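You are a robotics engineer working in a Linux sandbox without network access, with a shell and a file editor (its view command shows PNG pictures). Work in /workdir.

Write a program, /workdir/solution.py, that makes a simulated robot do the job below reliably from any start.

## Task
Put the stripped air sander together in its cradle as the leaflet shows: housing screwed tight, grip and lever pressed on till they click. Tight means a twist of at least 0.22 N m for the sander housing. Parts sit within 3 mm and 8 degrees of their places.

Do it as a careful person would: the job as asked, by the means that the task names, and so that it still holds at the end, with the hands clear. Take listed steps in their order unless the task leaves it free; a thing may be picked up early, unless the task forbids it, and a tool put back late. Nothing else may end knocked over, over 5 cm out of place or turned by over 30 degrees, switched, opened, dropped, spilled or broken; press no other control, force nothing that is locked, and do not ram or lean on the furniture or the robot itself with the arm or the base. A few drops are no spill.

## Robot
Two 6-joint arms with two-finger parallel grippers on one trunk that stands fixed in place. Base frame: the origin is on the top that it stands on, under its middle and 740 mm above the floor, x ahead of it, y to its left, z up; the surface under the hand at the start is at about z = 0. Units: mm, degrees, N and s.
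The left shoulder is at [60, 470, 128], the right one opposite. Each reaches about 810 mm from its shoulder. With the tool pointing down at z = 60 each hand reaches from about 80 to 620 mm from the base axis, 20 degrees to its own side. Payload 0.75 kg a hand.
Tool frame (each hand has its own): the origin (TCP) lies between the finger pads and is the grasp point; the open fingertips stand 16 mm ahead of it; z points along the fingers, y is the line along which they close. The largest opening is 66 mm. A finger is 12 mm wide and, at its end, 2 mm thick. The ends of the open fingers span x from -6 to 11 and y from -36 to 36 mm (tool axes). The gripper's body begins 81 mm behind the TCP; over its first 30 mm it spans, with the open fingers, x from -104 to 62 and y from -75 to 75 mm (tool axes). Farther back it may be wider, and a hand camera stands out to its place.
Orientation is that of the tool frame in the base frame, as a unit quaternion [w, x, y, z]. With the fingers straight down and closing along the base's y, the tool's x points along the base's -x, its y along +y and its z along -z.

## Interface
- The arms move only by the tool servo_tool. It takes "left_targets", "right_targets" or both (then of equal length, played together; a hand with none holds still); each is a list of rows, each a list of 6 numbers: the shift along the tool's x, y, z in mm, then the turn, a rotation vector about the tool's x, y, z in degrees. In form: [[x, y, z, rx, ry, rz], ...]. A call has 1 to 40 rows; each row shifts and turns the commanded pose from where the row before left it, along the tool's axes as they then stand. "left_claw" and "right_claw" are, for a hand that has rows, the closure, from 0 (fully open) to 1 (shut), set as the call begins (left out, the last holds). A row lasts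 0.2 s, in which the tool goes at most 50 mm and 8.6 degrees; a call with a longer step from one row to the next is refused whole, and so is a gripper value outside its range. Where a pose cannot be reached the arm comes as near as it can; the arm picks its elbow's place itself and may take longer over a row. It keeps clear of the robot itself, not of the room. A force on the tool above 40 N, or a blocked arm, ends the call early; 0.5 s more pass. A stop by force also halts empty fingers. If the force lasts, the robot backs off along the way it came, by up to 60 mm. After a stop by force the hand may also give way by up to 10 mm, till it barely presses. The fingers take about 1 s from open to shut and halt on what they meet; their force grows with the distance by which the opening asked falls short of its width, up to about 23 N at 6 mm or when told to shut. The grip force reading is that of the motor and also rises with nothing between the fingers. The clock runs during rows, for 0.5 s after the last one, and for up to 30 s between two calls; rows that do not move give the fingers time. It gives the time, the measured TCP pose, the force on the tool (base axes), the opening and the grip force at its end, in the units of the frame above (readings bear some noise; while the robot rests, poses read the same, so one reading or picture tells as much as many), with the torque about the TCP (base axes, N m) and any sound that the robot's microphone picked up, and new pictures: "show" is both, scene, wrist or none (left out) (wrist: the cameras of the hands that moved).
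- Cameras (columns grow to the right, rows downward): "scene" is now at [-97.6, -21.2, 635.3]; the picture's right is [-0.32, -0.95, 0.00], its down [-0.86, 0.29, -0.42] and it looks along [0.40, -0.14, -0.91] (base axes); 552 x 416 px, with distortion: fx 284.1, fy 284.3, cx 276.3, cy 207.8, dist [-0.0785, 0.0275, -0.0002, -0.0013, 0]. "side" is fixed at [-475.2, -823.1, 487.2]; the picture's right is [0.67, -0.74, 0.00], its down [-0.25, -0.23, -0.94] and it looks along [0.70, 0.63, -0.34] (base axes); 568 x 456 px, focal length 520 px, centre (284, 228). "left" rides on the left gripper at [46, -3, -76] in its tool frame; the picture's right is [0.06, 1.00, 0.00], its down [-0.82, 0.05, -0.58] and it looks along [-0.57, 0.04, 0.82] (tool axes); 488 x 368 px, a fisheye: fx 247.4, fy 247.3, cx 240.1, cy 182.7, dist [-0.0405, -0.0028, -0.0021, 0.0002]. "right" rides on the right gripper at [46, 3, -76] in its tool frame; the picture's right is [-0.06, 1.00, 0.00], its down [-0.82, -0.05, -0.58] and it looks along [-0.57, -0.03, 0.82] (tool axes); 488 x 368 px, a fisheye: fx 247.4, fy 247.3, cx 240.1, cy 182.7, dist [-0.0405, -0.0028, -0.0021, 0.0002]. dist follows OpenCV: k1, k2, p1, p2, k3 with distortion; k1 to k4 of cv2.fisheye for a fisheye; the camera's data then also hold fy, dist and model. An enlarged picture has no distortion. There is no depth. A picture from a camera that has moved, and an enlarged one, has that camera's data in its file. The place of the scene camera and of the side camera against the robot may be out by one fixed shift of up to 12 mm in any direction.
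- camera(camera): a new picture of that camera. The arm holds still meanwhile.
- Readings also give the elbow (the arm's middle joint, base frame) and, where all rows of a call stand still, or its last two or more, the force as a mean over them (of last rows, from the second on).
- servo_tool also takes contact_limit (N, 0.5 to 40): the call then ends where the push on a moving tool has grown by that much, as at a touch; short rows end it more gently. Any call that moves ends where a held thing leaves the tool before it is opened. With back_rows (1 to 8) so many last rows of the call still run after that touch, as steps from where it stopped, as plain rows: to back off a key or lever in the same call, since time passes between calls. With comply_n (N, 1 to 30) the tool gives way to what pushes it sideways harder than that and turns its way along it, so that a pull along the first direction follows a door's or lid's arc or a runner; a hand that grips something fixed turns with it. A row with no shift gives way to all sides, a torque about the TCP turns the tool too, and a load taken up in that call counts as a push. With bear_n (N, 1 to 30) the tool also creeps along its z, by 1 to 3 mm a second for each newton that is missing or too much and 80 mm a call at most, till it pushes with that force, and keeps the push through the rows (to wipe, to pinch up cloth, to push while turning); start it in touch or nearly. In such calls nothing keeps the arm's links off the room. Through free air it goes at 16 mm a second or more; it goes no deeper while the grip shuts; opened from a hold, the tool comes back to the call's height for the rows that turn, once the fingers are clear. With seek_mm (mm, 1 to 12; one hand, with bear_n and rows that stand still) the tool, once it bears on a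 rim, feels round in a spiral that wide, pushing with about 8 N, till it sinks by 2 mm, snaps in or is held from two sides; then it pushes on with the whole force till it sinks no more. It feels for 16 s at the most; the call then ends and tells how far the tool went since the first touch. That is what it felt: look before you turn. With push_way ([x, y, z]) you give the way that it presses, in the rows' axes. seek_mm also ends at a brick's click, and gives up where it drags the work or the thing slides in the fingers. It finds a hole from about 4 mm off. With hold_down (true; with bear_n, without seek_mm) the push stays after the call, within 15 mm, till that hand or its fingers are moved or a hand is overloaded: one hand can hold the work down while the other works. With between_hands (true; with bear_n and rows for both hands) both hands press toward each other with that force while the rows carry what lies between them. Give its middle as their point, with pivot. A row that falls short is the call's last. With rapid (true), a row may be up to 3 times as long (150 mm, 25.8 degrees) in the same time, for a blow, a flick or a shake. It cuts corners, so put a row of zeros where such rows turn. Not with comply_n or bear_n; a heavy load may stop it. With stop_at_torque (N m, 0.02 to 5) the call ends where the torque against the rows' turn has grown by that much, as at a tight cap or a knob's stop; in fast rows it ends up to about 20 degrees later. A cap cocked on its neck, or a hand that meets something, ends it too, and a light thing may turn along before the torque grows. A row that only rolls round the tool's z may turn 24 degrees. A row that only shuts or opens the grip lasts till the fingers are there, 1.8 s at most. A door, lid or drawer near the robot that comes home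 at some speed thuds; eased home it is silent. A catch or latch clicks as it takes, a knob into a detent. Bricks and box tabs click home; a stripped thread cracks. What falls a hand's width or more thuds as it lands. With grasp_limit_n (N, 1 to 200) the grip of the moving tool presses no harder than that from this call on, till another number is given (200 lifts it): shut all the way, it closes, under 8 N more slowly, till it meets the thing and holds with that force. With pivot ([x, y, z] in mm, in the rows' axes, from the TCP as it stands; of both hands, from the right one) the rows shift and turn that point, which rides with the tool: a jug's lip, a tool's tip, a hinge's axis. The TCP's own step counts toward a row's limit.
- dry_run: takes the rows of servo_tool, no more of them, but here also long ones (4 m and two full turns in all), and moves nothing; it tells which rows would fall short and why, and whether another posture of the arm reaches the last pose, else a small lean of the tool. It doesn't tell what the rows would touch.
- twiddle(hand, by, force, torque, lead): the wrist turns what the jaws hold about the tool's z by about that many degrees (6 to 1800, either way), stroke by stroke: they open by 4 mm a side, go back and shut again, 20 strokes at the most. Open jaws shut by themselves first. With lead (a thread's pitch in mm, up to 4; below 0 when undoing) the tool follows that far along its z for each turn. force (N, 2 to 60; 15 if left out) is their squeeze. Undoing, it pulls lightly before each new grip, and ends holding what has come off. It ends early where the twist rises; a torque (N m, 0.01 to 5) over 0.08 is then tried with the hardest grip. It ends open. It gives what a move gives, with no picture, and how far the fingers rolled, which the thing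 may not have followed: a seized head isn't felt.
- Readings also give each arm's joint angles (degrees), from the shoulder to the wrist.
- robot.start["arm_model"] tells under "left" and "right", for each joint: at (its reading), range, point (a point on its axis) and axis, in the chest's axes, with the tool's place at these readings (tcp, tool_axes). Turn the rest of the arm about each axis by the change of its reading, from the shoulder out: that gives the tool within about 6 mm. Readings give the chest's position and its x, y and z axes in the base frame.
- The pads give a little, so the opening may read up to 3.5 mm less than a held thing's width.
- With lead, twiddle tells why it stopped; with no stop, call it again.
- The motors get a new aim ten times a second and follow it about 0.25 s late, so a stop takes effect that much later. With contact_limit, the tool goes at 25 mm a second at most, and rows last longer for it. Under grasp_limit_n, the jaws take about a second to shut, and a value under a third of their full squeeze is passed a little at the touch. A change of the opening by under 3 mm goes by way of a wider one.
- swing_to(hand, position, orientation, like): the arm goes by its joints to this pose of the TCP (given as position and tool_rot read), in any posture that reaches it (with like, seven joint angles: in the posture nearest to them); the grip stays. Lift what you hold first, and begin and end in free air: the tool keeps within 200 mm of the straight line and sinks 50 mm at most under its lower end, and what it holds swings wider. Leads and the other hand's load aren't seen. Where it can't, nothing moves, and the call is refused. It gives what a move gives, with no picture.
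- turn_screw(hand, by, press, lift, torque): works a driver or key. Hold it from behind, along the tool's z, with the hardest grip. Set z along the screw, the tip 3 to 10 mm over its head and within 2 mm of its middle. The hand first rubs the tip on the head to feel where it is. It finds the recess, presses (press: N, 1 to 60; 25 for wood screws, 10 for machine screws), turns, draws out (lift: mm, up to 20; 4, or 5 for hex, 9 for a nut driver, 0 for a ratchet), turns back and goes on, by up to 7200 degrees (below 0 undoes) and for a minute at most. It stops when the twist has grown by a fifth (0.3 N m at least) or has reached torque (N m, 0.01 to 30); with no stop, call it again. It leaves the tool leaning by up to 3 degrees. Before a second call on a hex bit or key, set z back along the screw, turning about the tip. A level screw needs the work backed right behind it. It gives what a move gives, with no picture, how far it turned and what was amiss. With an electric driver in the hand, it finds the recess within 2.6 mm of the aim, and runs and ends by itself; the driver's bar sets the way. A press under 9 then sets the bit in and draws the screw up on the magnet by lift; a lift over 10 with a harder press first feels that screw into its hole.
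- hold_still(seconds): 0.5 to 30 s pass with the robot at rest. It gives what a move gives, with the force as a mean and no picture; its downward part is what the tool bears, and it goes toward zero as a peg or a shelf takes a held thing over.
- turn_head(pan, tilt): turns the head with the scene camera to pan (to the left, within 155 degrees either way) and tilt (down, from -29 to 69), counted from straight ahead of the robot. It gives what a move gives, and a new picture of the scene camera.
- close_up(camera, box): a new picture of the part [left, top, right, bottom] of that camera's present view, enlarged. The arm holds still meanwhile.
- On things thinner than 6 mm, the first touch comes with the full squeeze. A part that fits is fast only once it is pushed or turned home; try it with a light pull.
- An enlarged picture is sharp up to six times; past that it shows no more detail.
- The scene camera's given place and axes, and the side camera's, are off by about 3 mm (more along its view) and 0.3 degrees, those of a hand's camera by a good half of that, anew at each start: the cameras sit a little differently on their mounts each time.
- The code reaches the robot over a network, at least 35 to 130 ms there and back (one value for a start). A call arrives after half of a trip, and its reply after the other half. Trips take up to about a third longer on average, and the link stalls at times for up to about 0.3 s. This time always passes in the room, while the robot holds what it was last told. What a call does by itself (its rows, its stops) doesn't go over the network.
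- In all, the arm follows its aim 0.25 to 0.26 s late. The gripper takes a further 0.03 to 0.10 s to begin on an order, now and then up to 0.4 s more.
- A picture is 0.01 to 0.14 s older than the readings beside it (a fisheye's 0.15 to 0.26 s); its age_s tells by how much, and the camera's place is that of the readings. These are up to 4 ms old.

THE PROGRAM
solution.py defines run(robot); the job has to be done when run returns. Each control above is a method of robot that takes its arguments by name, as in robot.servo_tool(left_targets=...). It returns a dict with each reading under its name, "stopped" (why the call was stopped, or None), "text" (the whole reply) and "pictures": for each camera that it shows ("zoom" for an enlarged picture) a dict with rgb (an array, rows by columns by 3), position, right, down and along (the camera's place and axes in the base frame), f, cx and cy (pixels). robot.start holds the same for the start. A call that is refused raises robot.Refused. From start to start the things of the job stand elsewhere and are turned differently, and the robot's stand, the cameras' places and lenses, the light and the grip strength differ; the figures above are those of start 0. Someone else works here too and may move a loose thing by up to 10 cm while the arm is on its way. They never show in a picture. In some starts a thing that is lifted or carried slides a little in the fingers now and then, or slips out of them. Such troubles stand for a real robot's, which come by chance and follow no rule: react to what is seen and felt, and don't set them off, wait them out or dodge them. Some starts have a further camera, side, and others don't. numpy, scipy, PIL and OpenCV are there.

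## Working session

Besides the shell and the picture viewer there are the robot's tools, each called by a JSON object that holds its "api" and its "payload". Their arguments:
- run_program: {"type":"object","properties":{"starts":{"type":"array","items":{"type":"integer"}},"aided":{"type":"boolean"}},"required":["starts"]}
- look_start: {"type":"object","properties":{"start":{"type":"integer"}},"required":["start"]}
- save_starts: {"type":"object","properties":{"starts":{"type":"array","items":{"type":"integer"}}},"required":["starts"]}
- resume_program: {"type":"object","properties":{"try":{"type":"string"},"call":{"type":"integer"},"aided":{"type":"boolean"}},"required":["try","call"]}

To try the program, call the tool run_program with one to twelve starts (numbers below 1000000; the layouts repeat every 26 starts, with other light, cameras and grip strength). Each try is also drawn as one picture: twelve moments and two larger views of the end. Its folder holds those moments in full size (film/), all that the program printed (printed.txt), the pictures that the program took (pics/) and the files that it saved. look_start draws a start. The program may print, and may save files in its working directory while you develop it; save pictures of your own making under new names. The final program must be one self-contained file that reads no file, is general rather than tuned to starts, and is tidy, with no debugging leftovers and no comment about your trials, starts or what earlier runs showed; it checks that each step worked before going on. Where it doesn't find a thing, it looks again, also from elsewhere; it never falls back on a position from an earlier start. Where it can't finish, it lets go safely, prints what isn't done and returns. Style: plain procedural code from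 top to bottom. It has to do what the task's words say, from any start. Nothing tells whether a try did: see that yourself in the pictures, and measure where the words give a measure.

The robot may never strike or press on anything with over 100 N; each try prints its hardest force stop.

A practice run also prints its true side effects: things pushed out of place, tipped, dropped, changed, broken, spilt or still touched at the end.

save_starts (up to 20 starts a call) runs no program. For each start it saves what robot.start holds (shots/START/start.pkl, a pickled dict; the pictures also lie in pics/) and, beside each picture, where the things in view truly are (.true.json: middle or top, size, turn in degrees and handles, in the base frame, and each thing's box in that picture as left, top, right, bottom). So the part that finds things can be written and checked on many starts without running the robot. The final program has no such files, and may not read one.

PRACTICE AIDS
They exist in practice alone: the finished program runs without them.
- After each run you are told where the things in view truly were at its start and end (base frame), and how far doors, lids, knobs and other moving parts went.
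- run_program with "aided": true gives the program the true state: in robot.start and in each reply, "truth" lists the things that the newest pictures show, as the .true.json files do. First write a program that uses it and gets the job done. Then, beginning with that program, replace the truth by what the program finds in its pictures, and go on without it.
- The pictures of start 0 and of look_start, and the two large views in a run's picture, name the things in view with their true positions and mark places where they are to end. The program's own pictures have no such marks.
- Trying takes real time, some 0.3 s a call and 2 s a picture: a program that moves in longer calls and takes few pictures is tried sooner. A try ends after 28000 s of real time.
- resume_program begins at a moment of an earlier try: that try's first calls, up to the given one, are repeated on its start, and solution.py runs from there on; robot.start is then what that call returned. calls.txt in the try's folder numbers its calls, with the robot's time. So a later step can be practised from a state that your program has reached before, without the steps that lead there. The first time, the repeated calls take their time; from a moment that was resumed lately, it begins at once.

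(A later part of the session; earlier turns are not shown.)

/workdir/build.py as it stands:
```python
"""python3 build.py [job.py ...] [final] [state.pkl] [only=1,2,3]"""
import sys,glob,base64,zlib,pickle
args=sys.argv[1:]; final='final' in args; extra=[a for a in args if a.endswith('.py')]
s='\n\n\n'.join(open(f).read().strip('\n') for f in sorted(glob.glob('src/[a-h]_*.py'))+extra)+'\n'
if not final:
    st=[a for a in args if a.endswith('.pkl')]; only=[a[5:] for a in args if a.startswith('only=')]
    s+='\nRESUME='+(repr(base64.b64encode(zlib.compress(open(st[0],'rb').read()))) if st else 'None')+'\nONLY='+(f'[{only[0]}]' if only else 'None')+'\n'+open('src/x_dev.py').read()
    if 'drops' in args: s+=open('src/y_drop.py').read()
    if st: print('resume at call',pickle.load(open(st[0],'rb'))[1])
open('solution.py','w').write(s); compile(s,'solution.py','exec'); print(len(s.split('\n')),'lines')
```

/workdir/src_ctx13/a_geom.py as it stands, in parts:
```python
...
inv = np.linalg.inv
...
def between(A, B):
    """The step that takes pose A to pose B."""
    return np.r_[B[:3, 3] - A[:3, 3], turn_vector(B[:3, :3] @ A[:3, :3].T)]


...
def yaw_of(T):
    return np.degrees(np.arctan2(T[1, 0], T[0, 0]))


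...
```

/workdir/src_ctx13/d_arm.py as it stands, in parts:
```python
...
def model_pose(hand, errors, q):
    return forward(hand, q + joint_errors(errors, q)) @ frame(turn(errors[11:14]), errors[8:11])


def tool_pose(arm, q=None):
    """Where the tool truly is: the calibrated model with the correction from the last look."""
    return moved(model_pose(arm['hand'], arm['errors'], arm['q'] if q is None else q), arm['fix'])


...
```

```bash
cd /workdir && sed -n 480,960p solution.py
```

```text
    patch = cv2.GaussianBlur(sample(view, pixels, np.clip(0.4 * pitch, 0.5, 8)), (0, 0), 0.8)
    down, right = np.gradient(patch @ np.float32(colour) if colour else patch, axis=(0, 1))
    slope = -right - 1j * down
    if colour:
        field = slope / (abs(slope) + 3)
    else:
        strength = np.sqrt((abs(slope) ** 2).sum(2)) + 1e-6
        field = (slope ** 2).sum(2) / (strength * (strength + 4))
    return np.dstack([inside * field.real, inside * field.imag]).astype(np.float32)


def agreement(field, colour, size, points, normals):
    """How well edge points (complex, in grid steps) with these normals agree with a field, at each shift."""
    at, ways = np.round(points) + size * (1 + 1j), normals ** (1 if colour else 2)
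    kernel = np.zeros((2 * size + 1, 2 * size + 1, 2), np.float32)
    np.add.at(kernel, (at.imag.astype(int), at.real.astype(int)), np.c_[ways.real, ways.imag])
    return cv2.matchTemplate(field, kernel, cv2.TM_CCORR)


def square(middle, count, step):
    axis = np.arange(-count, count + 1) * step
    return middle + np.stack(np.meshgrid(axis, axis, [0]), -1)[:, :, 0]


def behind(eye, point, z):
    """Where the line of sight through a point is at height z."""
    return eye + (point - eye) * (z - eye[2]) / (point[..., 2:] - eye[2])


def scan(view, T, kinds, middle, half, step, yaws=(0,), z=0.0):
    """Match upright models against a picture over a square of the table; gives (score, pose), best first."""
    groups = {}
    for kind in kinds:
        for points, tangents, colour in MODELS[kind]['edges']:
            level = abs(tangents[:, 2]) < 1e-3
            for (x, y, height), (dx, dy, _) in zip(points[level], tangents[level]):
                groups.setdefault((round(height, 1), colour), []).append((x + 1j * y, dy - 1j * dx))
    groups = {key: np.array(group).T for key, group in groups.items()}
    size = int(max(abs(g[0]).max() for g in groups.values()) / step) + 2
    grid, scores = square(np.r_[middle[:2], z], int(half / step) + size, step), 0
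    for (height, colour), (points, normals) in groups.items():
        field = edge_field(view, project(view, T, grid + height * UP), colour)
        scores += np.array([agreement(field, colour, size, points * spin / step, normals * spin)
                            for spin in np.exp(1j * np.radians(yaws))])
    best, which = scores.max(0) / sum(g.shape[1] for g in groups.values()), scores.argmax(0)
    results = []
    for _ in range(5):
        row, column = np.unravel_index(best.argmax(), best.shape)
        if best[row, column] > 0:
            results.append((float(best[row, column]), flat(*grid[row + size, column + size], yaws[which[row, column]])))
        cv2.circle(best, (int(column), int(row)), max(2, size // 2), 0, -1)
    return results


def hunt(view, camera, kind, middle, half, attitudes, step=2.5):
    """Like scan, for a model in any of these attitudes, with its middle on the level of middle."""
    eye, shape = camera[:3, 3], MODELS[kind]
    size = int(1.5 * shape['radius'] / step) + 2
    grid, results = square(middle, int(half / step) + size, step), []
    fields = {part[-1]: edge_field(view, project(view, camera, grid), part[-1]) for part in shape['edges'] + shape['contours']}
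    for R in attitudes:
        T = frame(R, middle - R @ shape['middle'])
        points, tangents, colours, _ = visible_edges(body(kind, T), eye, [])
        at, ahead = ((behind(eye, p, middle[2]) - middle) @ [1, 1j, 0] for p in (points, points + tangents))
        normals, score = 1j * (at - ahead) / np.sqrt(abs(at - ahead)), 0
        for colour, field in fields.items():
            own = (colours == (colour or 0)).all(1)
            score += agreement(field, colour, size, at[own] / step, normals[own])
        _, best, _, (column, row) = cv2.minMaxLoc(score)
        results.append((best / (abs(normals) ** 2).sum(), frame(R, T[:3, 3] + grid[row + size, column + size] - middle)))
    return sorted(results, key=lambda pair: -pair[0])


# ---------------------------------------------------------------- moving an arm
# An arm is a dict: 'q' are its joint readings, 'told' is the pose it was last told to hold.  Its
# joints sag and stick, so the two differ by an amount that depends on the way the arm came.
# After a call that was cut short it is 'adrift': what it was told is then known only roughly.

FINGERTIPS = frame(p=TIP)
APPROACH = np.array([[-7, 10, 24], [-7, 10, 24], [-3, 4, 21], [0, 0, 18], [0, 0, 12], [0, 0, 6], [0, 0, 2], [0, 0, 0]])


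class Mishap(Exception):
    """A try at a step has gone wrong."""


class Blocked(Mishap):
    """Something is in the fingers' way."""


def new_arm(robot, hand):
    arm = {'robot': robot, 'hand': hand, 'errors': np.zeros(14), 'fix': np.zeros(6), 'lag': 0.0,
           'load': None, 'home': None, 'brought': None, 'snapped': False, 'trouble spots': [], 'laid': {},
           'lens': robot.start['pictures'][hand]}
    note(arm, robot.start)
    arm['told'], arm['adrift'] = command_for(arm, arm['q']), True
    arm['mount'] = inv(forward(hand, arm['q'])) @ camera_pose(arm['lens'])
    return arm


def note(arm, reply):
    """Take over the readings of a reply; the tool's position refines the coarser joint angles."""
    hand = arm['hand']
    q = np.delete(np.array(reply[hand + '_joint angles'], float), 2)
    J = jacobian(lambda a: forward(hand, a), q)[:3]
    miss = reply[hand + '_position'] - forward(hand, q)[:3, 3]
    arm['q'] = q + J.T @ np.linalg.solve(J @ J.T + 9 * np.eye(3), miss)
    arm['gap'] = reply[hand + '_finger_gap']
    arm['snapped'] |= 'snap' in reply['text'] or 'click' in reply['text']
    if 'left the tool' in reply['text']:
        arm['load'] = None
    return reply


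def levers(q):
    """How far the wrist is out from the shoulder and from the elbow, level."""
    fore = 300 * np.sin(np.radians(q[1] + q[2]))
    return (ry(q[1]) @ [60, 0, 300])[0] + fore, fore


def joint_errors(errors, q):
    return errors[:6] + np.r_[0, errors[6:8] * np.array(levers(q)) / 400, 0, 0, 0]


def model_pose(hand, errors, q):
    return forward(hand, q + joint_errors(errors, q)) @ frame(turn(errors[11:14]), errors[8:11])


def tool_pose(arm, q=None):
    """Where the tool truly is: the calibrated model with the correction from the last look."""
    return moved(model_pose(arm['hand'], arm['errors'], arm['q'] if q is None else q), arm['fix'])


def joints_for(arm, T):
    errors = arm['errors']
    q = inverse(arm['hand'], moved(T, -arm['fix']) @ inv(frame(turn(errors[11:14]), errors[8:11])))
    return q - joint_errors(errors, q - errors[:6])


def command_for(arm, q, way=0):
    """The pose to command for joints that are to move up (1) or down (-1) to q, or to rest there (0)."""
    out, fore = levers(q)
    sag = np.array([0, 0.0026 * out, 0.0016 * fore, 0, 0.1, 0])
    stick = np.array([0.3, 0.1 + 0.0013 * out, 0.42, 0.2, 0.15, 0.4])
    return forward(arm['hand'], q - sag + way * stick)


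def as_read(arm, step, point=FINGERTIPS):
    """A true step of a point of the tool, as a step of the tool in the arm's own reckoning."""
    goal = moved(tool_pose(arm) @ point, np.asarray(step, float)) @ inv(point)
    return between(*(forward(arm['hand'], joints_for(arm, T)) for T in (tool_pose(arm), goal)))


def cut_short(reply):
    return bool(reply['stopped']) or 'out of reach' in reply['text']


def send(arm, commands, opening=None, **options):
    """Play commanded poses, one a row where they are close enough; the fingers go to the opening meanwhile."""
    hand, rows = arm['hand'], []
    if opening is not None:
        options[hand + '_claw'] = float(np.clip(1 - opening / 66.4, 0, 1))
    for command in commands:
        start, whole = arm['told'], between(arm['told'], command)
        parts = int(max(norm(whole[:3]) / 48, norm(whole[3:]) / 8.4)) + 1
        for k in range(1, parts + 1):
            step = inv(arm['told']) @ moved(start, whole * k / parts)
            row = np.r_[step[:3, 3].round(1), turn_vector(step).round(2)]
            arm['told'] = arm['told'] @ frame(turn(row[3:]), row[:3])
            rows.append(row.tolist())
    for first in range(0, len(rows), 40):
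        reply = note(arm, arm['robot'].servo_tool(**{hand + '_targets': rows[first:first + 40]}, **options))
        if cut_short(reply):
            arm['told'], arm['adrift'] = command_for(arm, arm['q']), True
            break
    return reply


def swing(arm, T):
    """Go to a pose through free air; this also makes the arm's command known exactly."""
    q = joints_for(arm, T)
    told = command_for(arm, q)
    x, y, z, w = Rotation.from_matrix(told[:3, :3]).as_quat()
    note(arm, arm['robot'].swing_to(hand=arm['hand'], position=told[:3, 3].tolist(), orientation=[w, x, y, z],
                                    like=np.insert(q, 2, 0).tolist()))
    arm['told'], arm['adrift'] = told, False


def move(arm, *poses, pace=30, **options):
    """Take the fingertips along straight lines, at most about pace mm a row, easing in and out."""
    stops = [tool_pose(arm), *poses]
    angles = [arm['q']] + [joints_for(arm, T) for T in poses]
    tips = np.array([apply(T, TIP) for T in stops])
    lengths = np.maximum(norm(np.diff(tips, axis=0), axis=1), 4.5 * abs(np.diff(angles, axis=0)).max(1))
    ends = np.r_[0, np.cumsum(lengths + 1e-6)]
    count = int(1.3 * ends[-1] / pace) + 2
    t = np.arange(1, count + 1) / count
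    commands, last = [], arm['q']
    for at in ends[-1] * (0.4 * t + 0.6 * t * t * (3 - 2 * t)):
        k = min(np.searchsorted(ends, at), len(poses))
        share = (at - ends[k - 1]) / (ends[k] - ends[k - 1])
        R = tool_pose(arm, angles[k - 1] + share * (angles[k] - angles[k - 1]))[:3, :3]
        q = joints_for(arm, frame(R, tips[k - 1] + share * (tips[k] - tips[k - 1]) - R @ TIP))
        commands.append(command_for(arm, q, np.clip((q - last) / 0.05, -1, 1)))
        last = q
    return send(arm, commands + commands[-1:], **options)


def shift(arm, offsets, **options):
    """Play shifts from the present command, one a row, without any turn."""
    axes = np.array([as_read(arm, 10 * d)[:3] / 10 for d in np.eye(6)[:3]])
    return send(arm, [moved(arm['told'], np.r_[offset @ axes, 0, 0, 0]) for offset in np.array(offsets, float)], **options)


def slide(arm, step, pace=5.0, **options):
    count = int(norm(step) / pace) + 1
    return shift(arm, np.outer(np.r_[1:count + 1, count] / count, step), **options)


def settle(arm, goal, point=FINGERTIPS, within=0.7, within_degrees=1.0, tries=7):
    """Bring a point of the tool to hover at goal.

    Each try comes in from the same side and from above, so the joints stick alike each time, and
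    a descent from there runs straight.  The tool is turned no more than it has to be.
    """
    approach = APPROACH @ rz(bearing_from(arm['hand'], goal[:3, 3])).T
    q = joints_for(arm, raised(goal, 3) @ inv(point))
    aim = command_for(arm, q, np.sign(q - joints_for(arm, moved(goal, np.r_[approach[2], 0, 0, 0]) @ inv(point))))
    for k in range(tries):
        if send(arm, [moved(aim, np.r_[offset, 0, 0, 0]) for offset in approach])['stopped']:
            return False
        arm['lag'] += strain(arm)
        miss = between(tool_pose(arm) @ point, goal)
        level = norm(miss[3:]) < within_degrees * (1 + 0.25 * k)
        if level and norm(miss[:2]) < within * (1 + 0.1 * k) and -4 < miss[2] < 1.5:
            return True
        step = as_read(arm, np.r_[miss[:3] + UP, miss[3:] * (not level)], point) * (1 if k < 2 else 0.7)
        aim = moved(aim, np.r_[step[:3], step[3:] * (not level)])
    return norm(miss[:2]) < 3 * within and abs(miss[2]) < 5 and norm(miss[3:]) < 4


def height(arm, point=FINGERTIPS):
    return (tool_pose(arm) @ point)[2, 3]


def strain(arm):
    """How much farther the command lies below the tool than in a free descent; 10 mm press with 3 N."""
    return forward(arm['hand'], arm['q'])[2, 3] - arm['told'][2, 3] - arm['lag']


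def lower(arm, z, point=FINGERTIPS, push=5.0, stride=8.0, axis=UP):
    """Descend straight till a point of the tool is at height z; False if it is held up on the way."""
    while (left := height(arm, point) - z) > 0.5:
        if strain(arm) > push:
            return False
        step = min(max(left - 1.5, min(left, 1.5), 1.0), stride)
        if cut_short(slide(arm, -step * axis, pace=0.8 + step / 3)):
            return False
    return True


def ease(arm):
    """Take the push off, without lifting."""
    slide(arm, (max(strain(arm), 0) + 2) * UP)


def wiggle(arm, radius):
    angles = np.radians(np.arange(1, 16) * 60)
    size = radius * np.minimum(1, np.minimum(np.arange(1, 16) / 3, np.arange(14, -1, -1) / 6))
    shift(arm, np.c_[size * np.cos(angles), size * np.sin(angles), 0 * size])


def roll(arm, angle, pace, **options):
    """Turn the tool about its own axis, sinking as the housing's thread does."""
    count = int(angle / pace) + 1
    turns = np.r_[1:count + 1, count] * angle / count
    return send(arm, [arm['told'] @ flat(z=1.5 * a / 360, yaw=a) for a in turns], **options)


def set_fingers(arm, opening):
    return send(arm, [arm['told']] * int(3 + abs(opening - arm['gap']) / 16), opening)


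# ---------------------------------------------------------------- looking and calibrating

CALIBRATED = (1.5, 1.5, 1.5, 0.3, 0.3, 0.3)     # how far off the calibrated arm may still be


def enlarge(robot, camera, lens, T, middle, radius):
    """A close-up of a ball in the camera's view."""
    height, width = lens['rgb'].shape[:2]
    pixels = project(lens, T, middle + apply(frame(T[:3, :3]), ring(radius, 0, n=12)))
    centre = (pixels.min(0) + pixels.max(0)) / 2
    half = np.clip(np.ptp(pixels, axis=0).max() / 2, 35, height / 2 - 1)
    centre = np.clip(centre, half, np.array([width, height]) - half)
    box = np.r_[centre - half, centre + half].astype(int).tolist()
    return robot.close_up(camera=camera, box=box)['pictures']['zoom']


def look(arm, *details):
    """A shot from the hand camera, with a close-up for each (point, radius)."""
    robot, hand = arm['robot'], arm['hand']
    T = tool_pose(arm) @ arm['mount']
    views = [robot.camera(camera=hand)['pictures'][hand]]
    views += [enlarge(robot, hand, arm['lens'], T, np.asarray(point, float), radius) for point, radius in details]
    return {'views': views, 'T': T, 'slack': np.array(CALIBRATED)}


def hand_in(arm, shot):
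    return {'kind': 'hand', 'model': hand_model(arm['gap']), 'T': shot['T'] @ inv(arm['mount']), 'slack': np.zeros(6)}


def believe(arm, shot):
    """Correct the arm's model so that it agrees with the camera pose that a fit has found."""
    arm['fix'] = between(model_pose(arm['hand'], arm['errors'], arm['q']), shot['T'] @ inv(arm['mount']))


def find_fingertips(arm):
    """The camera is not quite where it is said to be: measure it against the fingers."""
    shot = dict(look(arm, (apply(tool_pose(arm), TIP), 42)), slack=np.zeros(6))
    fingers = dict(hand_in(arm, shot), slack=np.array([4, 4, 4, 0, 0, 0.0]))
    fit(shot, [fingers], (4, 3, 2, 1, 0.5, 0.4, 0.4))
    if fingers['match'] > 0.6:
        arm['mount'] = inv(fingers['T']) @ shot['T']
    return fingers['match'] > 0.6


def viewpoint(point, yaw, lean, distance):
    """A tool pose from which the hand camera has a clear view of a point that far ahead."""
    R = rz(yaw) @ ry(180 - lean)
    return frame(R, np.asarray(point, float) - R @ [8 - 0.17 * distance, 0, distance])


def sight_board(arm, kinds, T, spread):
    """Where the camera is against a board that should lie within spread of T; None if it isn't seen."""
    shot = look(arm, (T[:3, 3], 135))
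    screens = [hand_in(arm, shot)]
    for _, guess in scan(shot['views'][0], shot['T'], kinds, T[:2, 3], spread, 3, yaw_of(T) + np.arange(-9, 10, 1.5))[:2]:
        trial = dict(shot, T=T @ inv(guess) @ shot['T'], slack=np.array([25, 25, 12, 4, 4, 4.0]))
        screens = [hand_in(arm, trial)]
        things = [body(kind, T) for kind in kinds]
        fit(trial, things, (10, 8, 6, 4, 3, 2, 1.2, 0.8, 0.8), screens)
        if things[0]['match'] > 0.7:
            return inv(T) @ trial['T']
    return None


def calibrate(arm, boards, sightings):
    """Find the joints' errors and the boards' places that explain all sightings (name, q, camera on board)."""
    names = sorted({name for name, _, _ in sightings})
    expected = np.r_[1, 1.5, 1.5, 2, 2, 2, 0.5, 0.5, 0.5, 0.5, 0.8, 0.2, 0.2, 0.2, [8, 8, 1] * len(names)]

    def placed(x):
        return {name: moved(boards[name], [dx, dy, 0, 0, 0, da]) for name, (dx, dy, da) in zip(names, x[14:].reshape(-1, 3))}

    def misses(x):
        places = placed(x)
        steps = [between(model_pose(arm['hand'], x[:14], q) @ arm['mount'] @ inv(seen), places[name])
                 for name, q, seen in sightings]
        return np.r_[(np.array(steps) / [0.5, 0.5, 0.5, 0.2, 0.2, 0.15]).ravel(), x / expected]

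    result = least_squares(misses, np.zeros(len(expected)), loss='soft_l1', f_scale=2, max_nfev=30)
    arm['errors'], arm['fix'] = result.x[:14], np.zeros(6)
    return placed(result.x)


# ---------------------------------------------------------------- finding the way about

PARKED = {'left': tool_at([300, 440, 260], -8), 'right': tool_at([300, -470, 290], 0)}
BOARDS = {'cradle': (['cradle', 'foot'], 360), 'tray': (['tray'], 180), 'holder': (['holder'], 180), 'rest': (['rest'], 180)}


def find_boards(robot):
    """The boards' places from the head camera, which turns to look again for any that it misses."""
    boards = {}
    for pan, tilt in ((-10, 62), (-35, 60), (25, 60)):
        view = robot.turn_head(pan=pan, tilt=tilt)['pictures']['scene']
        eye = camera_pose(view)
        for name, (kinds, period) in BOARDS.items():
            for _, rough in [] if name in boards else scan(view, eye, kinds, (250, -80), 480, 4, np.arange(0, period, 4))[:2]:
                zoom = enlarge(robot, 'scene', view, eye, rough[:3, 3], 150)
                board = body(name, scan(zoom, eye, kinds, rough[:2, 3], 12, 3, np.arange(0, period, 2))[0][1], (8, 8, 0, 0, 0, 3))
                fit({'views': [view], 'T': eye, 'slack': np.zeros(6)}, [board], (6, 4, 4))
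                if board['match'] > 0.55:
                    boards[name] = board['T']
                    break
        if len(boards) == len(BOARDS):
            return boards
    raise Mishap('cannot see the ' + ', '.join(name for name in BOARDS if name not in boards))


def lean_to_reach(hand, point):
    """How far the fingers must lean forward for the arm to work at a point, neither stretched nor cramped."""
    return float(np.interp(norm(point[:2] - shoulder(hand)[:2]), [115, 200, 525, 640], [-30, 0, 0, 30]))


def survey(arm, boards, views):
    """Calibrate an arm on views (board, turn, distance) of the boards; gives their places as this arm has them."""
    hand, sightings, places = arm['hand'], [], dict(boards)
    have_fingertips = False
    for name, roll, distance in views:
        middle = places[name][:3, 3]
        lean = lean_to_reach(hand, middle) * 1.2
        move(arm, viewpoint(middle, bearing_from(hand, middle) + roll, lean, distance), pace=36)
        have_fingertips = have_fingertips or find_fingertips(arm)
        seen = sight_board(arm, BOARDS[name][0], places[name], 60)
        if seen is not None:
            sightings.append((name, arm['q'], seen))
            places.update(calibrate(arm, boards, sightings))
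    if len(sightings) < 3 or not have_fingertips:
        raise Mishap(f'the {hand} hand camera cannot make out the boards')
    return places


# ---------------------------------------------------------------- finding parts

def detail(thing):
    return apply(thing['T'], thing['model']['middle']), thing['model']['radius'] + 10


def loose(kind, T, sideways, up, tilt, twist):
    return body(kind, T, (sideways, sideways, up, tilt, tilt, twist * bool(MODELS[kind]['period'])))


def surroundings(arm, shot):
    return [hand_in(arm, shot), *(body(name, T) for name, T in arm['places'].items())]


def rust_at(shot, T, points):
    """How much of the vanes' colour a shot shows at points of a thing at T."""
    view = shot['views'][-1]
    return sample(view, project(view, shot['T'], apply(T, points)[None]), 1)[0, :, 3]


def vane_rust(shot, T):
    """Bright light can bleach a vane's top, so its sides count as well."""
    return np.percentile(rust_at(shot, T, list(itertools.product(range(-4, 5), (-1.2, 0, 1.2), range(9, 22, 3)))), 80)


def is_there(shot, part, least):
    """Whether a fitted part is truly there: a vane tells by its colour, the two plates differ by the pocket."""
    if part['kind'] == 'vane':
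        return part['match'] > least and vane_rust(shot, part['T']) > 12
    if 'plate' in part['kind'] and part['match'] > least:
        plate = body('upper plate', part['T'])
        fit(shot, [plate], (1.0,))
        return (plate['matches'][1] > 0.45) == (part['kind'] == 'upper plate')
    return part['match'] > least


def is_found(shot, part):
    """Whether a search has truly found a part: much of it has to be in view."""
    shape = part['model']
    return part['seen'] > sum(len(edge[0]) for edge in shape['edges']) / 2 and is_there(shot, part, shape['least'])


def confirm(arm, shot, kind, guess):
    """The pose of a part of this kind that a shot shows near a guess, or None."""
    part = loose(kind, guess, 3, 0.3, 0, 6) if tilt_of(guess) < 1 else loose(kind, guess, 3, 2, 2, 6)
    fit(shot, [part], (3, 2, 1.5, 1, 0.7), surroundings(arm, shot))
    return part['T'] if is_found(shot, part) else None


def candidates(view, eye, kind, middle, levels):
    """Scores and poses of what looks like a part of this kind, on any of these levels near middle."""
    shape = MODELS[kind]
    yaws = np.arange(0, shape['period'] or 1, 6)
    searches = (scan(view, eye, [kind], middle, 135, 1.5, yaws, z) if shape['edges'] else
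                hunt(view, eye, kind, np.r_[middle[:2], z + shape['middle'][2]], 135, map(rz, yaws)) for z in levels)
    return [found for search in searches for found in search[:3] if found[0] > 0.3]


def look_down(arm, point):
    hand = arm['hand']
    view = viewpoint(point, bearing_from(hand, point), lean_to_reach(hand, point), 185)
    move(arm, raised(tool_pose(arm), 10), view, pace=40, opening=66)
    if arm['adrift']:
        swing(arm, view)
    return dict(look(arm, (point, 135)), slack=np.zeros(6))
```

```bash
cd /workdir && sed -n 1260,1675p solution.py
```

```text
            for _, turned in scan(shot['views'][-1], shot['T'], [kind], T[:2, 3], 1, 1, yaws, T[2, 3] + z)[:1]:
                yield facing(kind, turned, yaw_of(T))


def inspect(arm, kind, built, guide, seat, grasp):
    """Where a part that should be at seat, on the guide, truly is; None if it isn't on the work."""
    T = placed(arm, built, guide) @ seat
    view = raised(T @ grasp, max(118, T[2, 3] + MODELS[kind]['height'] + 22) - apply(T @ grasp, TIP)[2])
    if norm(between(tool_pose(arm), view)) > 12:
        move(arm, raised(tool_pose(arm), max(0, apply(view, TIP)[2] - height(arm))), raised(view, 10), view)
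    shot, screens = sight_work(arm, built, guide, body(kind, T))
    T = placed(arm, built, guide) @ seat
    part = best_fit(shot, (loose(kind, guess, 1, 3, 2, 5) for guess in resting_poses(shot, kind, T)), screens)
    return part['T'] if is_there(shot, part, 0.55) and part['T'][2, 3] > T[2, 3] - 4 else None


def feed(arm, z):
    """Lower the held part to about height z, wiggling it where it catches; if it then sinks too far, it is drawn back."""
    for push, radius in ((4, 3), (7, 5), (10, 0)):
        if lower(arm, z, arm['held'], push, 3.5) or height(arm, arm['held']) < z + 2.5 or arm['snapped']:
            return True
        if not radius or not holding(arm):
            return False
        wiggle(arm, radius)
        if (sunk := z - height(arm, arm['held'])) > 1 and not arm['snapped']:
            move(arm, raised(tool_pose(arm), sunk + 2), pace=4)


def press_home(arm):
    """Press the held part on till it is heard to snap in."""
    for _ in range(7):
        if arm['snapped'] or strain(arm) > 11 or slide(arm, -2 * UP, pace=1.5)['stopped']:
            break
    return arm['snapped']


def insert(arm, built, guide, seat, entry, end):
    """Bring the held part over its seat on the guide, and down from height entry, where it meets the work, to end."""
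    def hovering(clear):
        T = placed(arm, built, guide) @ seat
        return raised(T, entry + clear - T[2, 3])

    kind, high = arm['load'], hovering(15) @ inv(arm['held'])
    move(arm, raised(tool_pose(arm), max(0, high[2, 3] - 10 - tool_pose(arm)[2, 3])), raised(high, 15), high)
    for _ in range(4):
        check_held(arm, built, guide)
        if settle(arm, hovering(4), arm['held']) and feed(arm, end) and (kind not in SNAP_FITS or press_home(arm)):
            return
        ease(arm)
        move(arm, raised(tool_pose(arm), 18 + entry - height(arm, arm['held'])), pace=10)
    raise Mishap(f'the {kind} does not go in')


def let_go(arm, z):
    """Open the fingers a little and draw them straight up to height z."""
    width = max(arm['gap'], MODELS[arm['load']]['width'] if arm['load'] else 0)
    ease(arm)
    set_fingers(arm, width + np.clip(width, 5, 8))
    arm['load'] = None
    move(arm, raised(tool_pose(arm), max(z - height(arm), 2)), pace=10)


def put_down(arm, T):
    """Set the held part down at T, by the arm's model alone, and draw the hand up."""
    over = raised(T, 30) @ inv(arm['held'])
    move(arm, raised(tool_pose(arm), 20), raised(over, 80), over)
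    settle(arm, raised(T, 10), arm['held'])
    arm['laid'][arm['load']] = T
    feed(arm, T[2, 3] - 1)
    let_go(arm, height(arm) + 55)


def stand_rotor(arm, spots):
    """If the rotor lies on its side near one of these spots, tip it onto its end on the tray."""
    kind, attitudes = 'lying rotor', [rz(yaw) for yaw in range(0, 180, 10)]
    for place in (place for spot in spots for place in spot + ring(35, 0, n=3)):
        shot = look_down(arm, np.r_[place[:2], 22])
        guesses = [T for z in (16, 28)
                   for _, T in hunt(shot['views'][-1], shot['T'], kind, np.r_[place[:2], z], 110, attitudes, 1.5)[:4]]
        rotor = best_fit(shot, (loose(kind, T, 3, 0.5, 0, 10) for T in guesses), surroundings(arm, shot))
        if is_found(shot, rotor):
            pick(arm, kind, facing(kind, rotor['T'], bearing_from('left', rotor['T'][:3, 3])), tool_at([0, 0, 12], 0, -10))
            room = max(apply(arm['places']['tray'], ring(40, 30, n=2)), key=lambda point: norm(point - shoulder('left')))
            put_down(arm, flat(*room, bearing_from('left', room)) @ frame(ry(-58)) @ flat(z=-16))
            return True
    return False


def shows_closed_end(arm, T):
    """Whether a housing that lies along the x axis of T has its closed end, with the recess for the grip, toward -x."""
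    end = loose('closed end', T @ frame(ry(-90), (-32, 0, 30)), 2, 2, 3, 0)
    move(arm, viewpoint(apply(T, [-102, 0, 30]), yaw_of(T), 0, 110))
    shot = dict(look(arm, (end['T'][:3, 3], 40)), slack=np.zeros(6))
    fit(shot, [end], (3, 2, 1.5, 1), [hand_in(arm, shot)])
    return end['match'] > 0.5


def stand_housing(arm):
    """If the housing lies on its side, take it near its closed end and tip it onto its open end at its first place."""
    kind = 'lying housing'
    if (T := find_standing(arm, kind, (0, 12), ())) is None:
        return False
    ahead = bearing_from('right', T[:3, 3])
    way = flat(yaw=180 * (abs(wrap(yaw_of(T) - ahead)) > 90))
    way = way @ flat(yaw=180 * shows_closed_end(arm, T @ way))
    lean = lean_to_reach('right', apply(T @ way, [75, 0, 0])) * np.cos(np.radians(yaw_of(T @ way) - ahead)) - 15
    pick(arm, kind, T, way @ tool_at([21, 0, 25], 0, lean))
    room = apply(arm['home'], [28, 0, 0])
    stand = flat(*room[:2], 38, bearing_from('right', room))
    move(arm, raised(tool_pose(arm), 45), raised(stand, 60) @ way @ inv(arm['held']))
    put_down(arm, stand @ frame(ry(max(lean - 65, -82))) @ flat(z=-30) @ way)
    del arm['laid'][kind]
    return True


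def retrieve(arm, kind, T, grasp):
    """Pick up a round part that has fallen; if it has to be taken from another side, go by way of its first place."""
    for spin in 0, 60, -60:
        try:
            pick(arm, kind, T, flat(yaw=spin) @ grasp)
        except Blocked:
            let_go(arm, height(arm) + 40)
            continue
        if spin:
            put_down(arm, arm['home'])
            pick(arm, kind, arm['home'], grasp)
        return
    raise Mishap(f'cannot get at the {kind} from any side')


def free_hand(arm):
    """After a mishap: note the spot, put a part that is still held back where it came from, and withdraw the arm."""
    spot = tool_pose(arm)[:3, 3]
    if height(arm) < 185 and all(norm((spot - other)[:2]) > 40 for other in arm['trouble spots']):
        arm['trouble spots'].append(spot)
    if holding(arm) and arm['home'] is not None:
        put_down(arm, arm['home'])
    let_go(arm, 150)
    park(arm)


def sits_right(kind, T, goal):
    """Whether a part is in its place; the rotor is free to spin, and a snap fit has to be heard."""
    limits = (2, 2, 1.6, 3, 3, 45 if kind == 'rotor' else 7)
    return T is not None and kind not in SNAP_FITS and (abs(between(goal, T)) < limits).all()


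def install(arm, built, name, kind, guide, seat, grasp, entry, end, levels, hints=(), yaw=None):
    """One try at fetching a part and putting it at seat, on the guide; an earlier try may have left it on the work.

    The hand takes it facing yaw, or else straight ahead, as nearly as the part allows.
    """
    T = inspect(arm, kind, built, guide, seat, grasp) if arm['brought'] == name else None
    if not sits_right(kind, T, placed(arm, built, guide) @ seat):
        if T is None:
            T = find(arm, kind, levels, hints)
            T = facing(kind, T, (bearing_from(arm['hand'], T[:3, 3]) if yaw is None else yaw) - wrap(yaw_of(grasp) + 180))
        (pick if arm['home'] is None or kind == 'lever' else retrieve)(arm, kind, T, grasp)
        arm['brought'], arm['snapped'] = name, False
        insert(arm, built, guide, seat, entry, end)
        let_go(arm, max(118, end + MODELS[kind]['height'] + 20))
        if kind in SNAP_FITS:
            T = placed(arm, built, guide) @ seat
        elif not sits_right(kind, T := inspect(arm, kind, built, guide, seat, grasp), placed(arm, built, guide) @ seat):
            raise Mishap(f'the {kind} does not sit right')
    built[name] = (kind, inv(arm['places']['cradle']) @ T)


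def clear_of(floor, grasp):
    """The least height of a part at which the fingers that hold it stay clear of a floor."""
    return floor + 1.5 - apply(grasp, TIP)[2] + 5 * abs(grasp[2, 0])


# ---------------------------------------------------------------- the job
# Heights are those over the table.  The bench holds both arms and what has been built.

def take_turn(bench, hand):
    """Park the other arm; gives the arm that is to work."""
    park(bench['left' if hand == 'right' else 'right'])
    bench['working'] = hand
    return bench[hand]


def get_bearings(bench, name):
    for hand in SIDE:
        swing(bench[hand], PARKED[hand])
    boards = find_boards(bench['robot'])
    arm = take_turn(bench, 'right')
    arm['places'] = survey(arm, boards, [('rest', 0, 190), ('holder', 0, 170), ('cradle', 100, 170),
                                         ('cradle', 0, 200), ('cradle', -100, 170)])
    arm = take_turn(bench, 'left')
    arm['places'] = survey(arm, boards, [('tray', -60, 170), ('cradle', 0, 200), ('cradle', 20, 150), ('tray', 0, 210)])


def stack_part(bench, name, kind, seat, entry, depth, floor):
    """Take a motor part from the tray, depth below its top, and put it at its seat on the foot."""
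    arm, built = take_turn(bench, 'left'), bench['built']
    T = placed(arm, built, 'foot') @ seat
    tip = T[:3, 3] + (MODELS[kind]['height'] - depth) * UP
    grasp = inv(T) @ tool_at(tip, bearing_from('left', tip), lean_to_reach('left', tip))
    install(arm, built, name, kind, 'foot', seat, grasp, entry, max(T[2, 3] + 0.5, clear_of(floor, grasp)),
            (18, 12, 0), [arm['places'][board][:3, 3] for board in ('tray', 'cradle')])


def prepare_vanes(bench, name):
    """If the holder is too near the shoulder, slide it out a little."""
    arm = take_turn(bench, 'right')
    find_holder(arm)
    T = facing('holder', arm['places']['holder'], bearing_from('right', arm['places']['holder'][:3, 3]))
    travel = min(150 - norm((apply(T, [-64, 0, 0]) - shoulder('right'))[:2]), 34)
    on_cradle = inv(arm['places']['cradle']) @ T
    while travel > 0 and (abs(apply(on_cradle, corners(0, 80 + travel, -20, 20, 0))[:, :2]) < (99, 84)).all(1).any():
        travel -= 2
    if travel > 10:
        drag(arm, 'holder', T, tool_at([0, 0, 7], 0, lean_to_reach('right', T[:3, 3])), travel * T[:3, 0])


def read_rotor(bench):
    """Look down on the rotor and note its empty slots; True instead if a vane has been left on top of the motor."""
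    arm, built = bench['right'], bench['built']
    top = apply(placed(arm, built, 'rotor'), [0, 0, 22])
    move(arm, raised(tool_pose(arm), 10), viewpoint(top, bearing_from('right', top), 0, 60), opening=40)
    shot, _ = sight_work(arm, built, 'rotor', body('cylinder', placed(arm, built, 'cylinder')))
    slots = {angle: placed(arm, built, 'rotor') @ flat(yaw=angle) for angle in SLOTS}
    lands = np.vstack([ring(r, 22, n=90)[5:14] for r in (11, 13, 15)] + [ring(23.7, 22, n=90)[:18]])
    if sum((rust_at(shot, T, lands) > 15).sum() for T in slots.values()) > 3:
        return True
    middle = np.linspace([11, 0, 21], [15, 0, 21], 9)
    bench['empty'] = [angle for angle, T in slots.items() if np.median(rust_at(shot, T, middle)) < 7]
    return False


def stand_vane(arm):
    """Find a fallen vane; gives its pose once it stands.

    One that lies is laid on the housing, taken again with the fingers leaning forward, and put down with them leaning back.
    """
    housing = find(arm, 'housing', (0,))
    vane = find_fallen_vane(arm, housing)
    kind, middle, ahead = vane['kind'], vane['model']['height'] / 2, bearing_from('right', vane['T'][:3, 3])
    T = facing(kind, vane['T'], ahead)
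    if kind == 'vane':
        return T
    lean = lean_to_reach('right', T[:3, 3]) * np.cos(np.radians(yaw_of(T) - ahead))
    stage = flat(*housing[:3, 3] + [-21, 0, 64], -90)
    pick(arm, kind, T, tool_at([0, 0, middle - 1.6], 0, lean))
    put_down(arm, raised(stage, 2.5))
    pick(arm, kind, stage, tool_at([-2, 0, max(middle, 2.3)], 0, 45))
    put_down(arm, stage @ frame(ry(90), (-middle, 0, 14)))
    return stage @ flat(yaw=90 * (kind == 'lying vane'))


def fit_vane(bench, name, remaining):
    """The slot that points back at the arm comes first: its vane is held with the fingers leaning the other way."""
    arm, built = take_turn(bench, 'right'), bench['built']
    stray = arm['brought'] == name and read_rotor(bench)
    if len(bench['empty']) <= remaining:
        return
    rotor = placed(arm, built, 'rotor')
    away, angle = max((abs(wrap(yaw_of(rotor) + a - bearing_from('right', rotor[:3, 3]))), a) for a in bench['empty'])
    way, lean = (1, -15) if away < 146 else (-1, 10)
    seat = flat(yaw=angle) @ flat(12.1 if np.cos(np.radians(angle)) > 0.5 else 12.5, yaw=90 * (1 - way))
    grasp = tool_at([2 * way, 0, 15.5], 0, lean)
    T = inspect(arm, 'vane', built, 'rotor', seat, grasp) if stray else find_vane(arm)
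    if T is None:
        T = stand_vane(arm)
    elif not stray:
        T = facing('vane', T, bearing_from('right', T[:3, 3]))
    pick(arm, 'vane', T, grasp)
    arm['brought'] = name
    insert(arm, built, 'rotor', seat, 79, clear_of(79.5, grasp))
    let_go(arm, 110)
    if read_rotor(bench) or len(bench['empty']) > remaining:
        raise Mishap('the vane is not in its slot')


def housing_grasp(yaw):
    """A grasp with the wrist's axis on the housing's."""
    return tool_at(rz(yaw) @ [-TIP[0], 0, 48], yaw)


def set_housing(bench, name):
    """The thread takes three whole turns, so the housing is set on facing the way that it is to end."""
    arm = take_turn(bench, 'right')
    install(arm, bench['built'], name, 'housing', 'foot', flat(z=44, yaw=-2), housing_grasp(180), 93, 43, (0,))


def sight_housing(arm, built, T, yaw):
    """Measure the housing, which should be near T, with the hand facing yaw; notes its pose and gives it."""
    work = {'foot': built['foot']}
    T = inspect(arm, 'housing', work, 'foot', inv(placed(arm, work, 'foot')) @ T, housing_grasp(yaw - yaw_of(T)))
    if T is None:
        raise Mishap('cannot make out the housing')
    built.update(work, housing=('housing', inv(arm['places']['cradle']) @ T))
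    return T


def tighten_housing(bench, name):
    """Turn the housing, stroke by stroke, till the twist has built up; the wrist's own friction is taken off."""
    arm, built = take_turn(bench, 'right'), bench['built']
    ahead, idle = bearing_from('right', placed(arm, built, 'foot')[:3, 3]), [0.11]
    for _ in range(8):
        T = sight_housing(arm, built, placed(arm, built, 'housing'), ahead + 130)
        take_hold(arm, 'housing', upright(T, 48), housing_grasp(ahead + 130 - yaw_of(T)))
        reply, twists = roll(arm, 135 - arm['q'][5], 8, stop_at_torque=0.15), [0, 0]
        if not reply['stopped']:
            idle.append(reply['right_moment'][2])
        while reply['stopped'] and len(twists) < 13 and min(twists[-2:]) < TWIST + 0.08:
            twists.append(roll(arm, 2.7, 1)['right_moment'][2] - np.median(idle))
        built['housing'] = ('housing', inv(arm['places']['cradle']) @ tool_pose(arm) @ arm['held'])
        let_go(arm, T[2, 3] + 86)
        if max(map(min, zip(twists, twists[1:]))) >= TWIST:
            if sight_housing(arm, built, placed(arm, built, 'foot') @ flat(z=40), ahead)[2, 3] > 41.3:
                raise Mishap('the housing binds before it is down')
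            return
    raise Mishap('the housing does not get tight')


def find_lever(arm):
    return find(arm, 'lever', (13,), [arm['places']['rest'][:3, 3]])


def across_rest(arm):
    """The way that a hand has to face beside the lever's post."""
    return wrap(yaw_of(arm['places']['rest']) + 90, 180)


def clearing(places):
    """A spot on the table between the cradle and the rest, as far from the boards as may be."""
    outlines = np.vstack([apply(T, MODELS[name]['edges'][0][0]) for name, T in places.items()])
    spots = (places['cradle'][:3, 3] + places['rest'][:3, 3]) / 2 + ring(50, 0, n=8)
    return max(spots, key=lambda spot: norm(outlines - spot, axis=1).min())[:2]


def secure_lever(bench, name):
    """A lever that is off its post may topple when the grip is lifted: stand it aside on its peg and paddle."""
    arm = take_turn(bench, 'right')
    T, spot = find_lever(arm), clearing(arm['places'])
    if tilt_of(T) > 6 and norm(T[:2, 3] - spot) > 40:
        arm['home'] = flat(*spot, 0, bearing_from('right', spot) + 180) @ frame(ry(-30), (0, 0, -15.9))
        pick(arm, 'lever', T, LEVER_GRASP)
        put_down(arm, arm['home'])


def fit_grip(bench, name):
    """The fingers keep clear of the lever beside the grip, and the hand of the leaflet behind it."""
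    arm, built = take_turn(bench, 'right'), bench['built']
    housing, across = placed(arm, built, 'housing'), across_rest(arm)
    seat = flat(z=58, yaw=bearing_from('right', housing[:3, 3]) - yaw_of(housing))
    install(arm, built, name, 'grip', 'housing', seat, tool_at([1.7, 0, 8], 0), housing[2, 3] + 64, housing[2, 3] + 59.5,
            (14, 12, 0), [arm['places']['rest'][:3, 3], housing[:3, 3]], across + np.copysign(30, across))


def prepare_lever(bench, name):
    """If the lever is too near the shoulder, slide its rest out a little by the collar that bore the grip."""
    arm = take_turn(bench, 'right')
    lever = find_lever(arm)
    out = (apply(lever, [36, 0, 0]) - shoulder('right')) * [1, 1, 0]
    if norm(out) < 176:
        collar = facing('collar', find(arm, 'collar', (11.2,), [lever[:3, 3]]), across_rest(arm))
        drag(arm, 'collar', collar, tool_at([0, 0, 2], 0), out / norm(out) * min(188 - norm(out), 36))


def fit_lever(bench, name):
    arm, built = take_turn(bench, 'right'), bench['built']
    housing = placed(arm, built, 'housing')
    install(arm, built, name, 'lever', 'housing', flat(20.7, 0, 38.3), LEVER_GRASP, housing[2, 3] + 45,
            housing[2, 3] + 39.5, (13,), [arm['places']['rest'][:3, 3], housing[:3, 3]])


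LEVER_GRASP = tool_at([36, 0, 12], 180)
TWIST = 0.28        # N m; a margin over what the task calls tight
STEPS = [
    ('survey', get_bearings),
    ('lower bearing', stack_part, 'bearing', flat(z=44), 94, 3.5, 47.5),
    ('lower plate', stack_part, 'lower plate', flat(z=48), 94, 9, 48),
    ('cylinder', stack_part, 'cylinder', flat(0.6, 0, 57), 86, 14, 57),
    ('rotor', stack_part, 'rotor', flat(-1, 0, 57), 94, 6, 79),
    ('vane holder', prepare_vanes),
    *((f'vane {number + 1}', fit_vane, 4 - number) for number in range(5)),
    ('upper plate', stack_part, 'upper plate', flat(z=79), 94, 8, 79),
    ('upper bearing', stack_part, 'bearing', flat(z=84), 94, 3.5, 87.5),
    ('housing', set_housing),
    ('tightening the housing', tighten_housing),
    ('securing the lever', secure_lever),
    ('grip', fit_grip),
    ('lever rest', prepare_lever),
    ('lever', fit_lever),
]


def try_step(bench, name, step, *details):
    for _ in range(6):
        try:
            step(bench, name, *details)
            bench[bench['working']].update(home=None, snapped=False)
            return True
        except (Mishap, bench['robot'].Refused) as mishap:
            print(f'{name}: {mishap}')
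            free_hand(bench[bench['working']])
    return False


def run(robot):
    bench = {'robot': robot, 'left': new_arm(robot, 'left'), 'right': new_arm(robot, 'right'), 'working': 'right',
             'built': {'foot': ('foot', np.eye(4))}, 'empty': SLOTS}
    for number, step in enumerate(STEPS):
        if not try_step(bench, *step):
            print('Not done: ' + ', '.join(name for name, *_ in STEPS[number:]))
            break
    else:
        print('The sander is assembled.')
    for hand in SIDE:
        park(bench[hand])
```

```bash
cd /workdir && cat src/x_dev.py; cat lib.py | head -60; cat runs/056_start197/pics/047_left.json; ls -t tmp/*.py | head -20
```

```text
import pickle, time, base64, zlib
from PIL import Image
np.set_printoptions(precision=2,suppress=True,linewidth=200)
DEV=dict(n=0,calls=0,log=[],t=0,tag='')
_fit=fit
def slim(shot): return dict(shot,views=[{k:v for k,v in w.items() if isinstance(k,str)} for w in shot['views']])
def bare(t): return {k:v for k,v in t.items() if k!='model'}
def fit(shot,things,reaches,screens=()):
    before=dict(shot=slim(shot),things=[bare(t) for t in things],reaches=reaches,screens=[bare(t) for t in screens],tag=DEV['tag'],gap=DEV.get('gap'),call=DEV['calls'])
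    _fit(shot,things,reaches,screens)
    DEV['n']+=1; name=f"f{DEV['n']:03d}_{things[-1]['kind'].replace(' ','')}"
    before['after']=dict(T=shot['T'],things=[bare(t) for t in things])
    if DEV.get('quiet',(0,0))[0]==DEV['calls'] and DEV['quiet'][1]>14 and things[-1]['match']<.7: return
    DEV['quiet']=(DEV['calls'],DEV['quiet'][1]+1 if DEV.get('quiet',(0,0))[0]==DEV['calls'] else 0); pickle.dump(before,open(name+'.pkl','wb'))
    print(f"   [{name} c{DEV['calls']}]",between(before['shot']['T'],shot['T']) if shot['slack'].any() else '',*[f"{t['kind']} m{t['match']:.2f}/{t['seen']} {between(b['T'],t['T']) if t['slack'].any() else ''}" for t,b in zip(things,before['things'])])
_hand_model=hand_model
def hand_model(gap): DEV['gap']=gap; return _hand_model(gap)
_settle=settle
def settle(arm,goal,point=FINGERTIPS,*a,**k):
    c=DEV['calls']; DEV['watch']=(arm,goal,point,[]); ok=_settle(arm,goal,point,*a,**k); W=DEV.pop('watch')[3]
    print(f"   settle c{DEV['calls']} {ok}",*[w[:3].round(1) for w in W],W[-1][3:].round(1)); DEV['goal']=goal; return ok
_note=note
def note(arm,reply):
    r=_note(arm,reply)
    if 'watch' in DEV: a,g,p,W=DEV['watch']; W.append(between(g,tool_pose(a)@p))
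    return r
_lower=lower
def lower(arm,z,point=FINGERTIPS,*a,**k):
    g=DEV.get('goal',tool_pose(arm)@point); g=raised(g,z-g[2,3]); DEV['watch']=(arm,g,point,[]); ok=_lower(arm,z,point,*a,**k); W=DEV.pop('watch')[3]
    print(f"   lower to {z:.1f} c{DEV['calls']} {ok}",*[w[:3].round(1) for w in W],W[-1][3:].round(1) if W else '','F',DEV['last'].get(arm['hand']+'_force')); return ok
class Spy:
    def __init__(s,r): s.r=r; s.start=r.start; s.Refused=r.Refused
    def __getattr__(s,name):
        def call(**kw):
            DEV['calls']+=1; r=getattr(s.r,name)(**kw); DEV['t']=r.get('time_s',DEV['t'])
            if 'time_s' in r and 'left_force' in r: DEV['last']=r
            if 'truth' in r: DEV['truth']=r['truth']
            extra=[l for l in r['text'].split('\n') if not l.startswith(('time_s','left_','right_','chest','head pan','taken','left joints allow','right joints allow'))]
            if extra and name not in('camera','close_up'): print(f"   <{name} c{DEV['calls']}>",*extra,sep=' | ')
            return r
        return call
def snap(name,camera,point,radius):
    r=DEV['robot']; v=r.camera(camera=camera)['pictures'][camera]
    Image.fromarray(enlarge(r,camera,v,camera_pose(v),np.array(point,float),radius)['rgb']).save(name+'.png')
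def keep(bench,k,tag=''):
    def strip(a): return {x:(dict(y,rgb=y['rgb']*0) if x=='lens' else y) for x,y in a.items() if x!='robot'}
    pickle.dump((k,DEV['calls'],{x:(strip(y) if x in SIDE else y) for x,y in bench.items() if x!='robot'}),open(f'state_{k}{tag}.pkl','wb')); print(f"== step {k}{tag} at call {DEV['calls']} t {DEV['t']}")
def logged(name,show):
    f=globals()[name]
    def g(*a,**k):
        r=f(*a,**k); print(f"   {name} c{DEV['calls']}",show(r,*a)); return r
    globals()[name]=g
logged('take_hold',lambda r,arm,*a:arm['gap'])
logged('check_held',lambda r,arm,*a:(arm['held'][:3,3],arm['held'][2,:3],arm['gap']))
logged('inspect',lambda r,arm,kind,built,guide,seat,grasp:(kind,None if r is None else between(placed(arm,built,guide)@seat,r),None if r is None else between(placed(arm,built,'foot'),r)[[2,5]]))
logged('roll',lambda r,arm,*a:(round(arm['q'][5],1),r['right_moment'][2]))
logged('read_rotor',lambda r,bench:(r,bench['empty'],round(yaw_of(bench['built']['rotor'][1]),1)))
logged('wiggle',lambda r,arm,*a:a)
logged('press_home',lambda r,arm:(r,round(height(arm,arm['held']),1),DEV['last']['right_force']))
_try=try_step
if RESUME is not None:
    def new_arm(robot,hand): return {'robot':robot}
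NAMES=[s[0] for s in STEPS]; DEV['sum']=[]
def try_step(bench,name,step,*details):
    k=NAMES.index(name)
    if RESUME is not None and 'resumed' not in DEV:
        DEV['resumed'],DEV['calls'],old=pickle.loads(zlib.decompress(base64.b64decode(RESUME))); DEV['last']=bench['robot'].start
        for x,y in old.items():
            if x in SIDE: bench[x].update(y); bench[x].setdefault('trouble spots',[])
            else: bench[x]=y
    if k<DEV.get('resumed',0) or (k and ONLY is not None and k not in ONLY): return True
    keep(bench,k); DEV['bench'],DEV['k']=bench,k
    def spy(*a):
        try: return step(*a)
        except Exception as e: DEV['sum'].append(f"{name} c{DEV['calls']}: {e}"); raise
    return _try(bench,name,spy,*details)
_run=run
def run(robot):
    t0=time.time(); DEV['robot']=Spy(robot)
    try: _run(DEV['robot'])
    except Exception as e:
        import traceback; tb=traceback.extract_tb(e.__traceback__); DEV['sum'].append(f"FAILED {e!r} {[(f.name,f.lineno) for f in tb[2:]]}")
    print(' '*2600); print('real',round(time.time()-t0),'|',' | '.join(filter(None,DEV['sum']))[:900])

if RESUME is not None:
    _fh=free_hand
    def free_hand(arm):
        _fh(arm); DEV['frees']=DEV.get('frees',0)+1
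        if DEV['frees']>=2: raise RuntimeError('enough')
"""dev: load the sources (without the job) for offline tests"""
import glob,pickle,json,time,sys
from PIL import Image
from mont import mont
for f in sorted(glob.glob("/workdir/src/[a-h]_*.py")): exec(compile(open(f).read(),f,'exec'))
exec(open('/workdir/src/x_draw.py').read())
np.set_printoptions(precision=2,suppress=True,linewidth=200)
def load(f):
    d=pickle.load(open(f,'rb'))
    def dress(t): return dict(t,model=hand_model(d['gap']) if t['kind']=='hand' else MODELS[t['kind']])
    d['things']=[dress(t) for t in d['things']]; d['screens']=[dress(t) for t in d['screens']]; d['after']['things']=[dress(t) for t in d['after']['things']]; return d
def shown(f,which=-1,refit=False,scale=1):
    d=load(f)
    if refit: fit(d['shot'],d['things'],d['reaches'],d['screens']); sh,th=d['shot'],d['things']
    else: sh,th=dict(d['shot'],T=d['after']['T']),d['after']['things']
    im=overlay(sh,th,d['screens'],which if which<len(sh['views']) else -1,scale,d['reaches'][-1]); cv2.putText(im,f[5:-4].replace('_start','/')+f" {th[-1]['match']:.2f}",(3,14),0,.5,(255,255,255),1,cv2.LINE_AA); return im
{"position": [209.9, 300.4, 289.5], "right": [0.6506, 0.7569, -0.0617], "down": [0.6349, -0.4977, 0.591], "along": [0.4166, -0.4236, -0.8043], "f": 247.4, "cx": 240.1, "cy": 182.7, "fy": 247.3, "dist": [-0.0405, -0.0028, -0.0021, 0.0002], "model": "fisheye", "age_s": 0.2}tmp/e5.py
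tmp/lh7.py
tmp/e4.py
tmp/lh6.py
tmp/lh5.py
tmp/e3.py
tmp/lh4.py
tmp/lh3.py
tmp/lh2.py
tmp/e2.py
tmp/lh.py
tmp/e1.py
tmp/lay.py
tmp/holes2.py
tmp/holes.py
tmp/r187.py
tmp/s1.py
tmp/e6.py
tmp/r3.py
tmp/r2.py
```

```bash
cd /workdir && cat > src/t_cal.py <<'EOF'
_calibrate=calibrate
def calibrate(arm,boards,sightings):
    r=_calibrate(arm,boards,sightings)
    print('CAL',arm['hand'],len(sightings),arm['errors'],{n:np.r_[T[:2,3],yaw_of(T)] for n,T in r.items()},{n:np.r_[T[:2,3],yaw_of(T)] for n,T in boards.items()})
    for name,q,seen in sightings: print('    ',name,q,between(model_pose(arm['hand'],arm['errors'],q) @ arm['mount'] @ inv(seen), r[name]))
    pickle.dump((arm['hand'],arm['mount'],boards,sightings),open('cal_'+arm['hand']+'.pkl','wb'))
    return r
_measure=measure
def measure(arm,kind,T):
    print('MEASURE',kind,T[:3,3],arm['q'],tool_pose(arm)[:3,3]); return _measure(arm,kind,T)
EOF
python3 build.py src/t_cal.py only=1
```

```text
1778 lines
```

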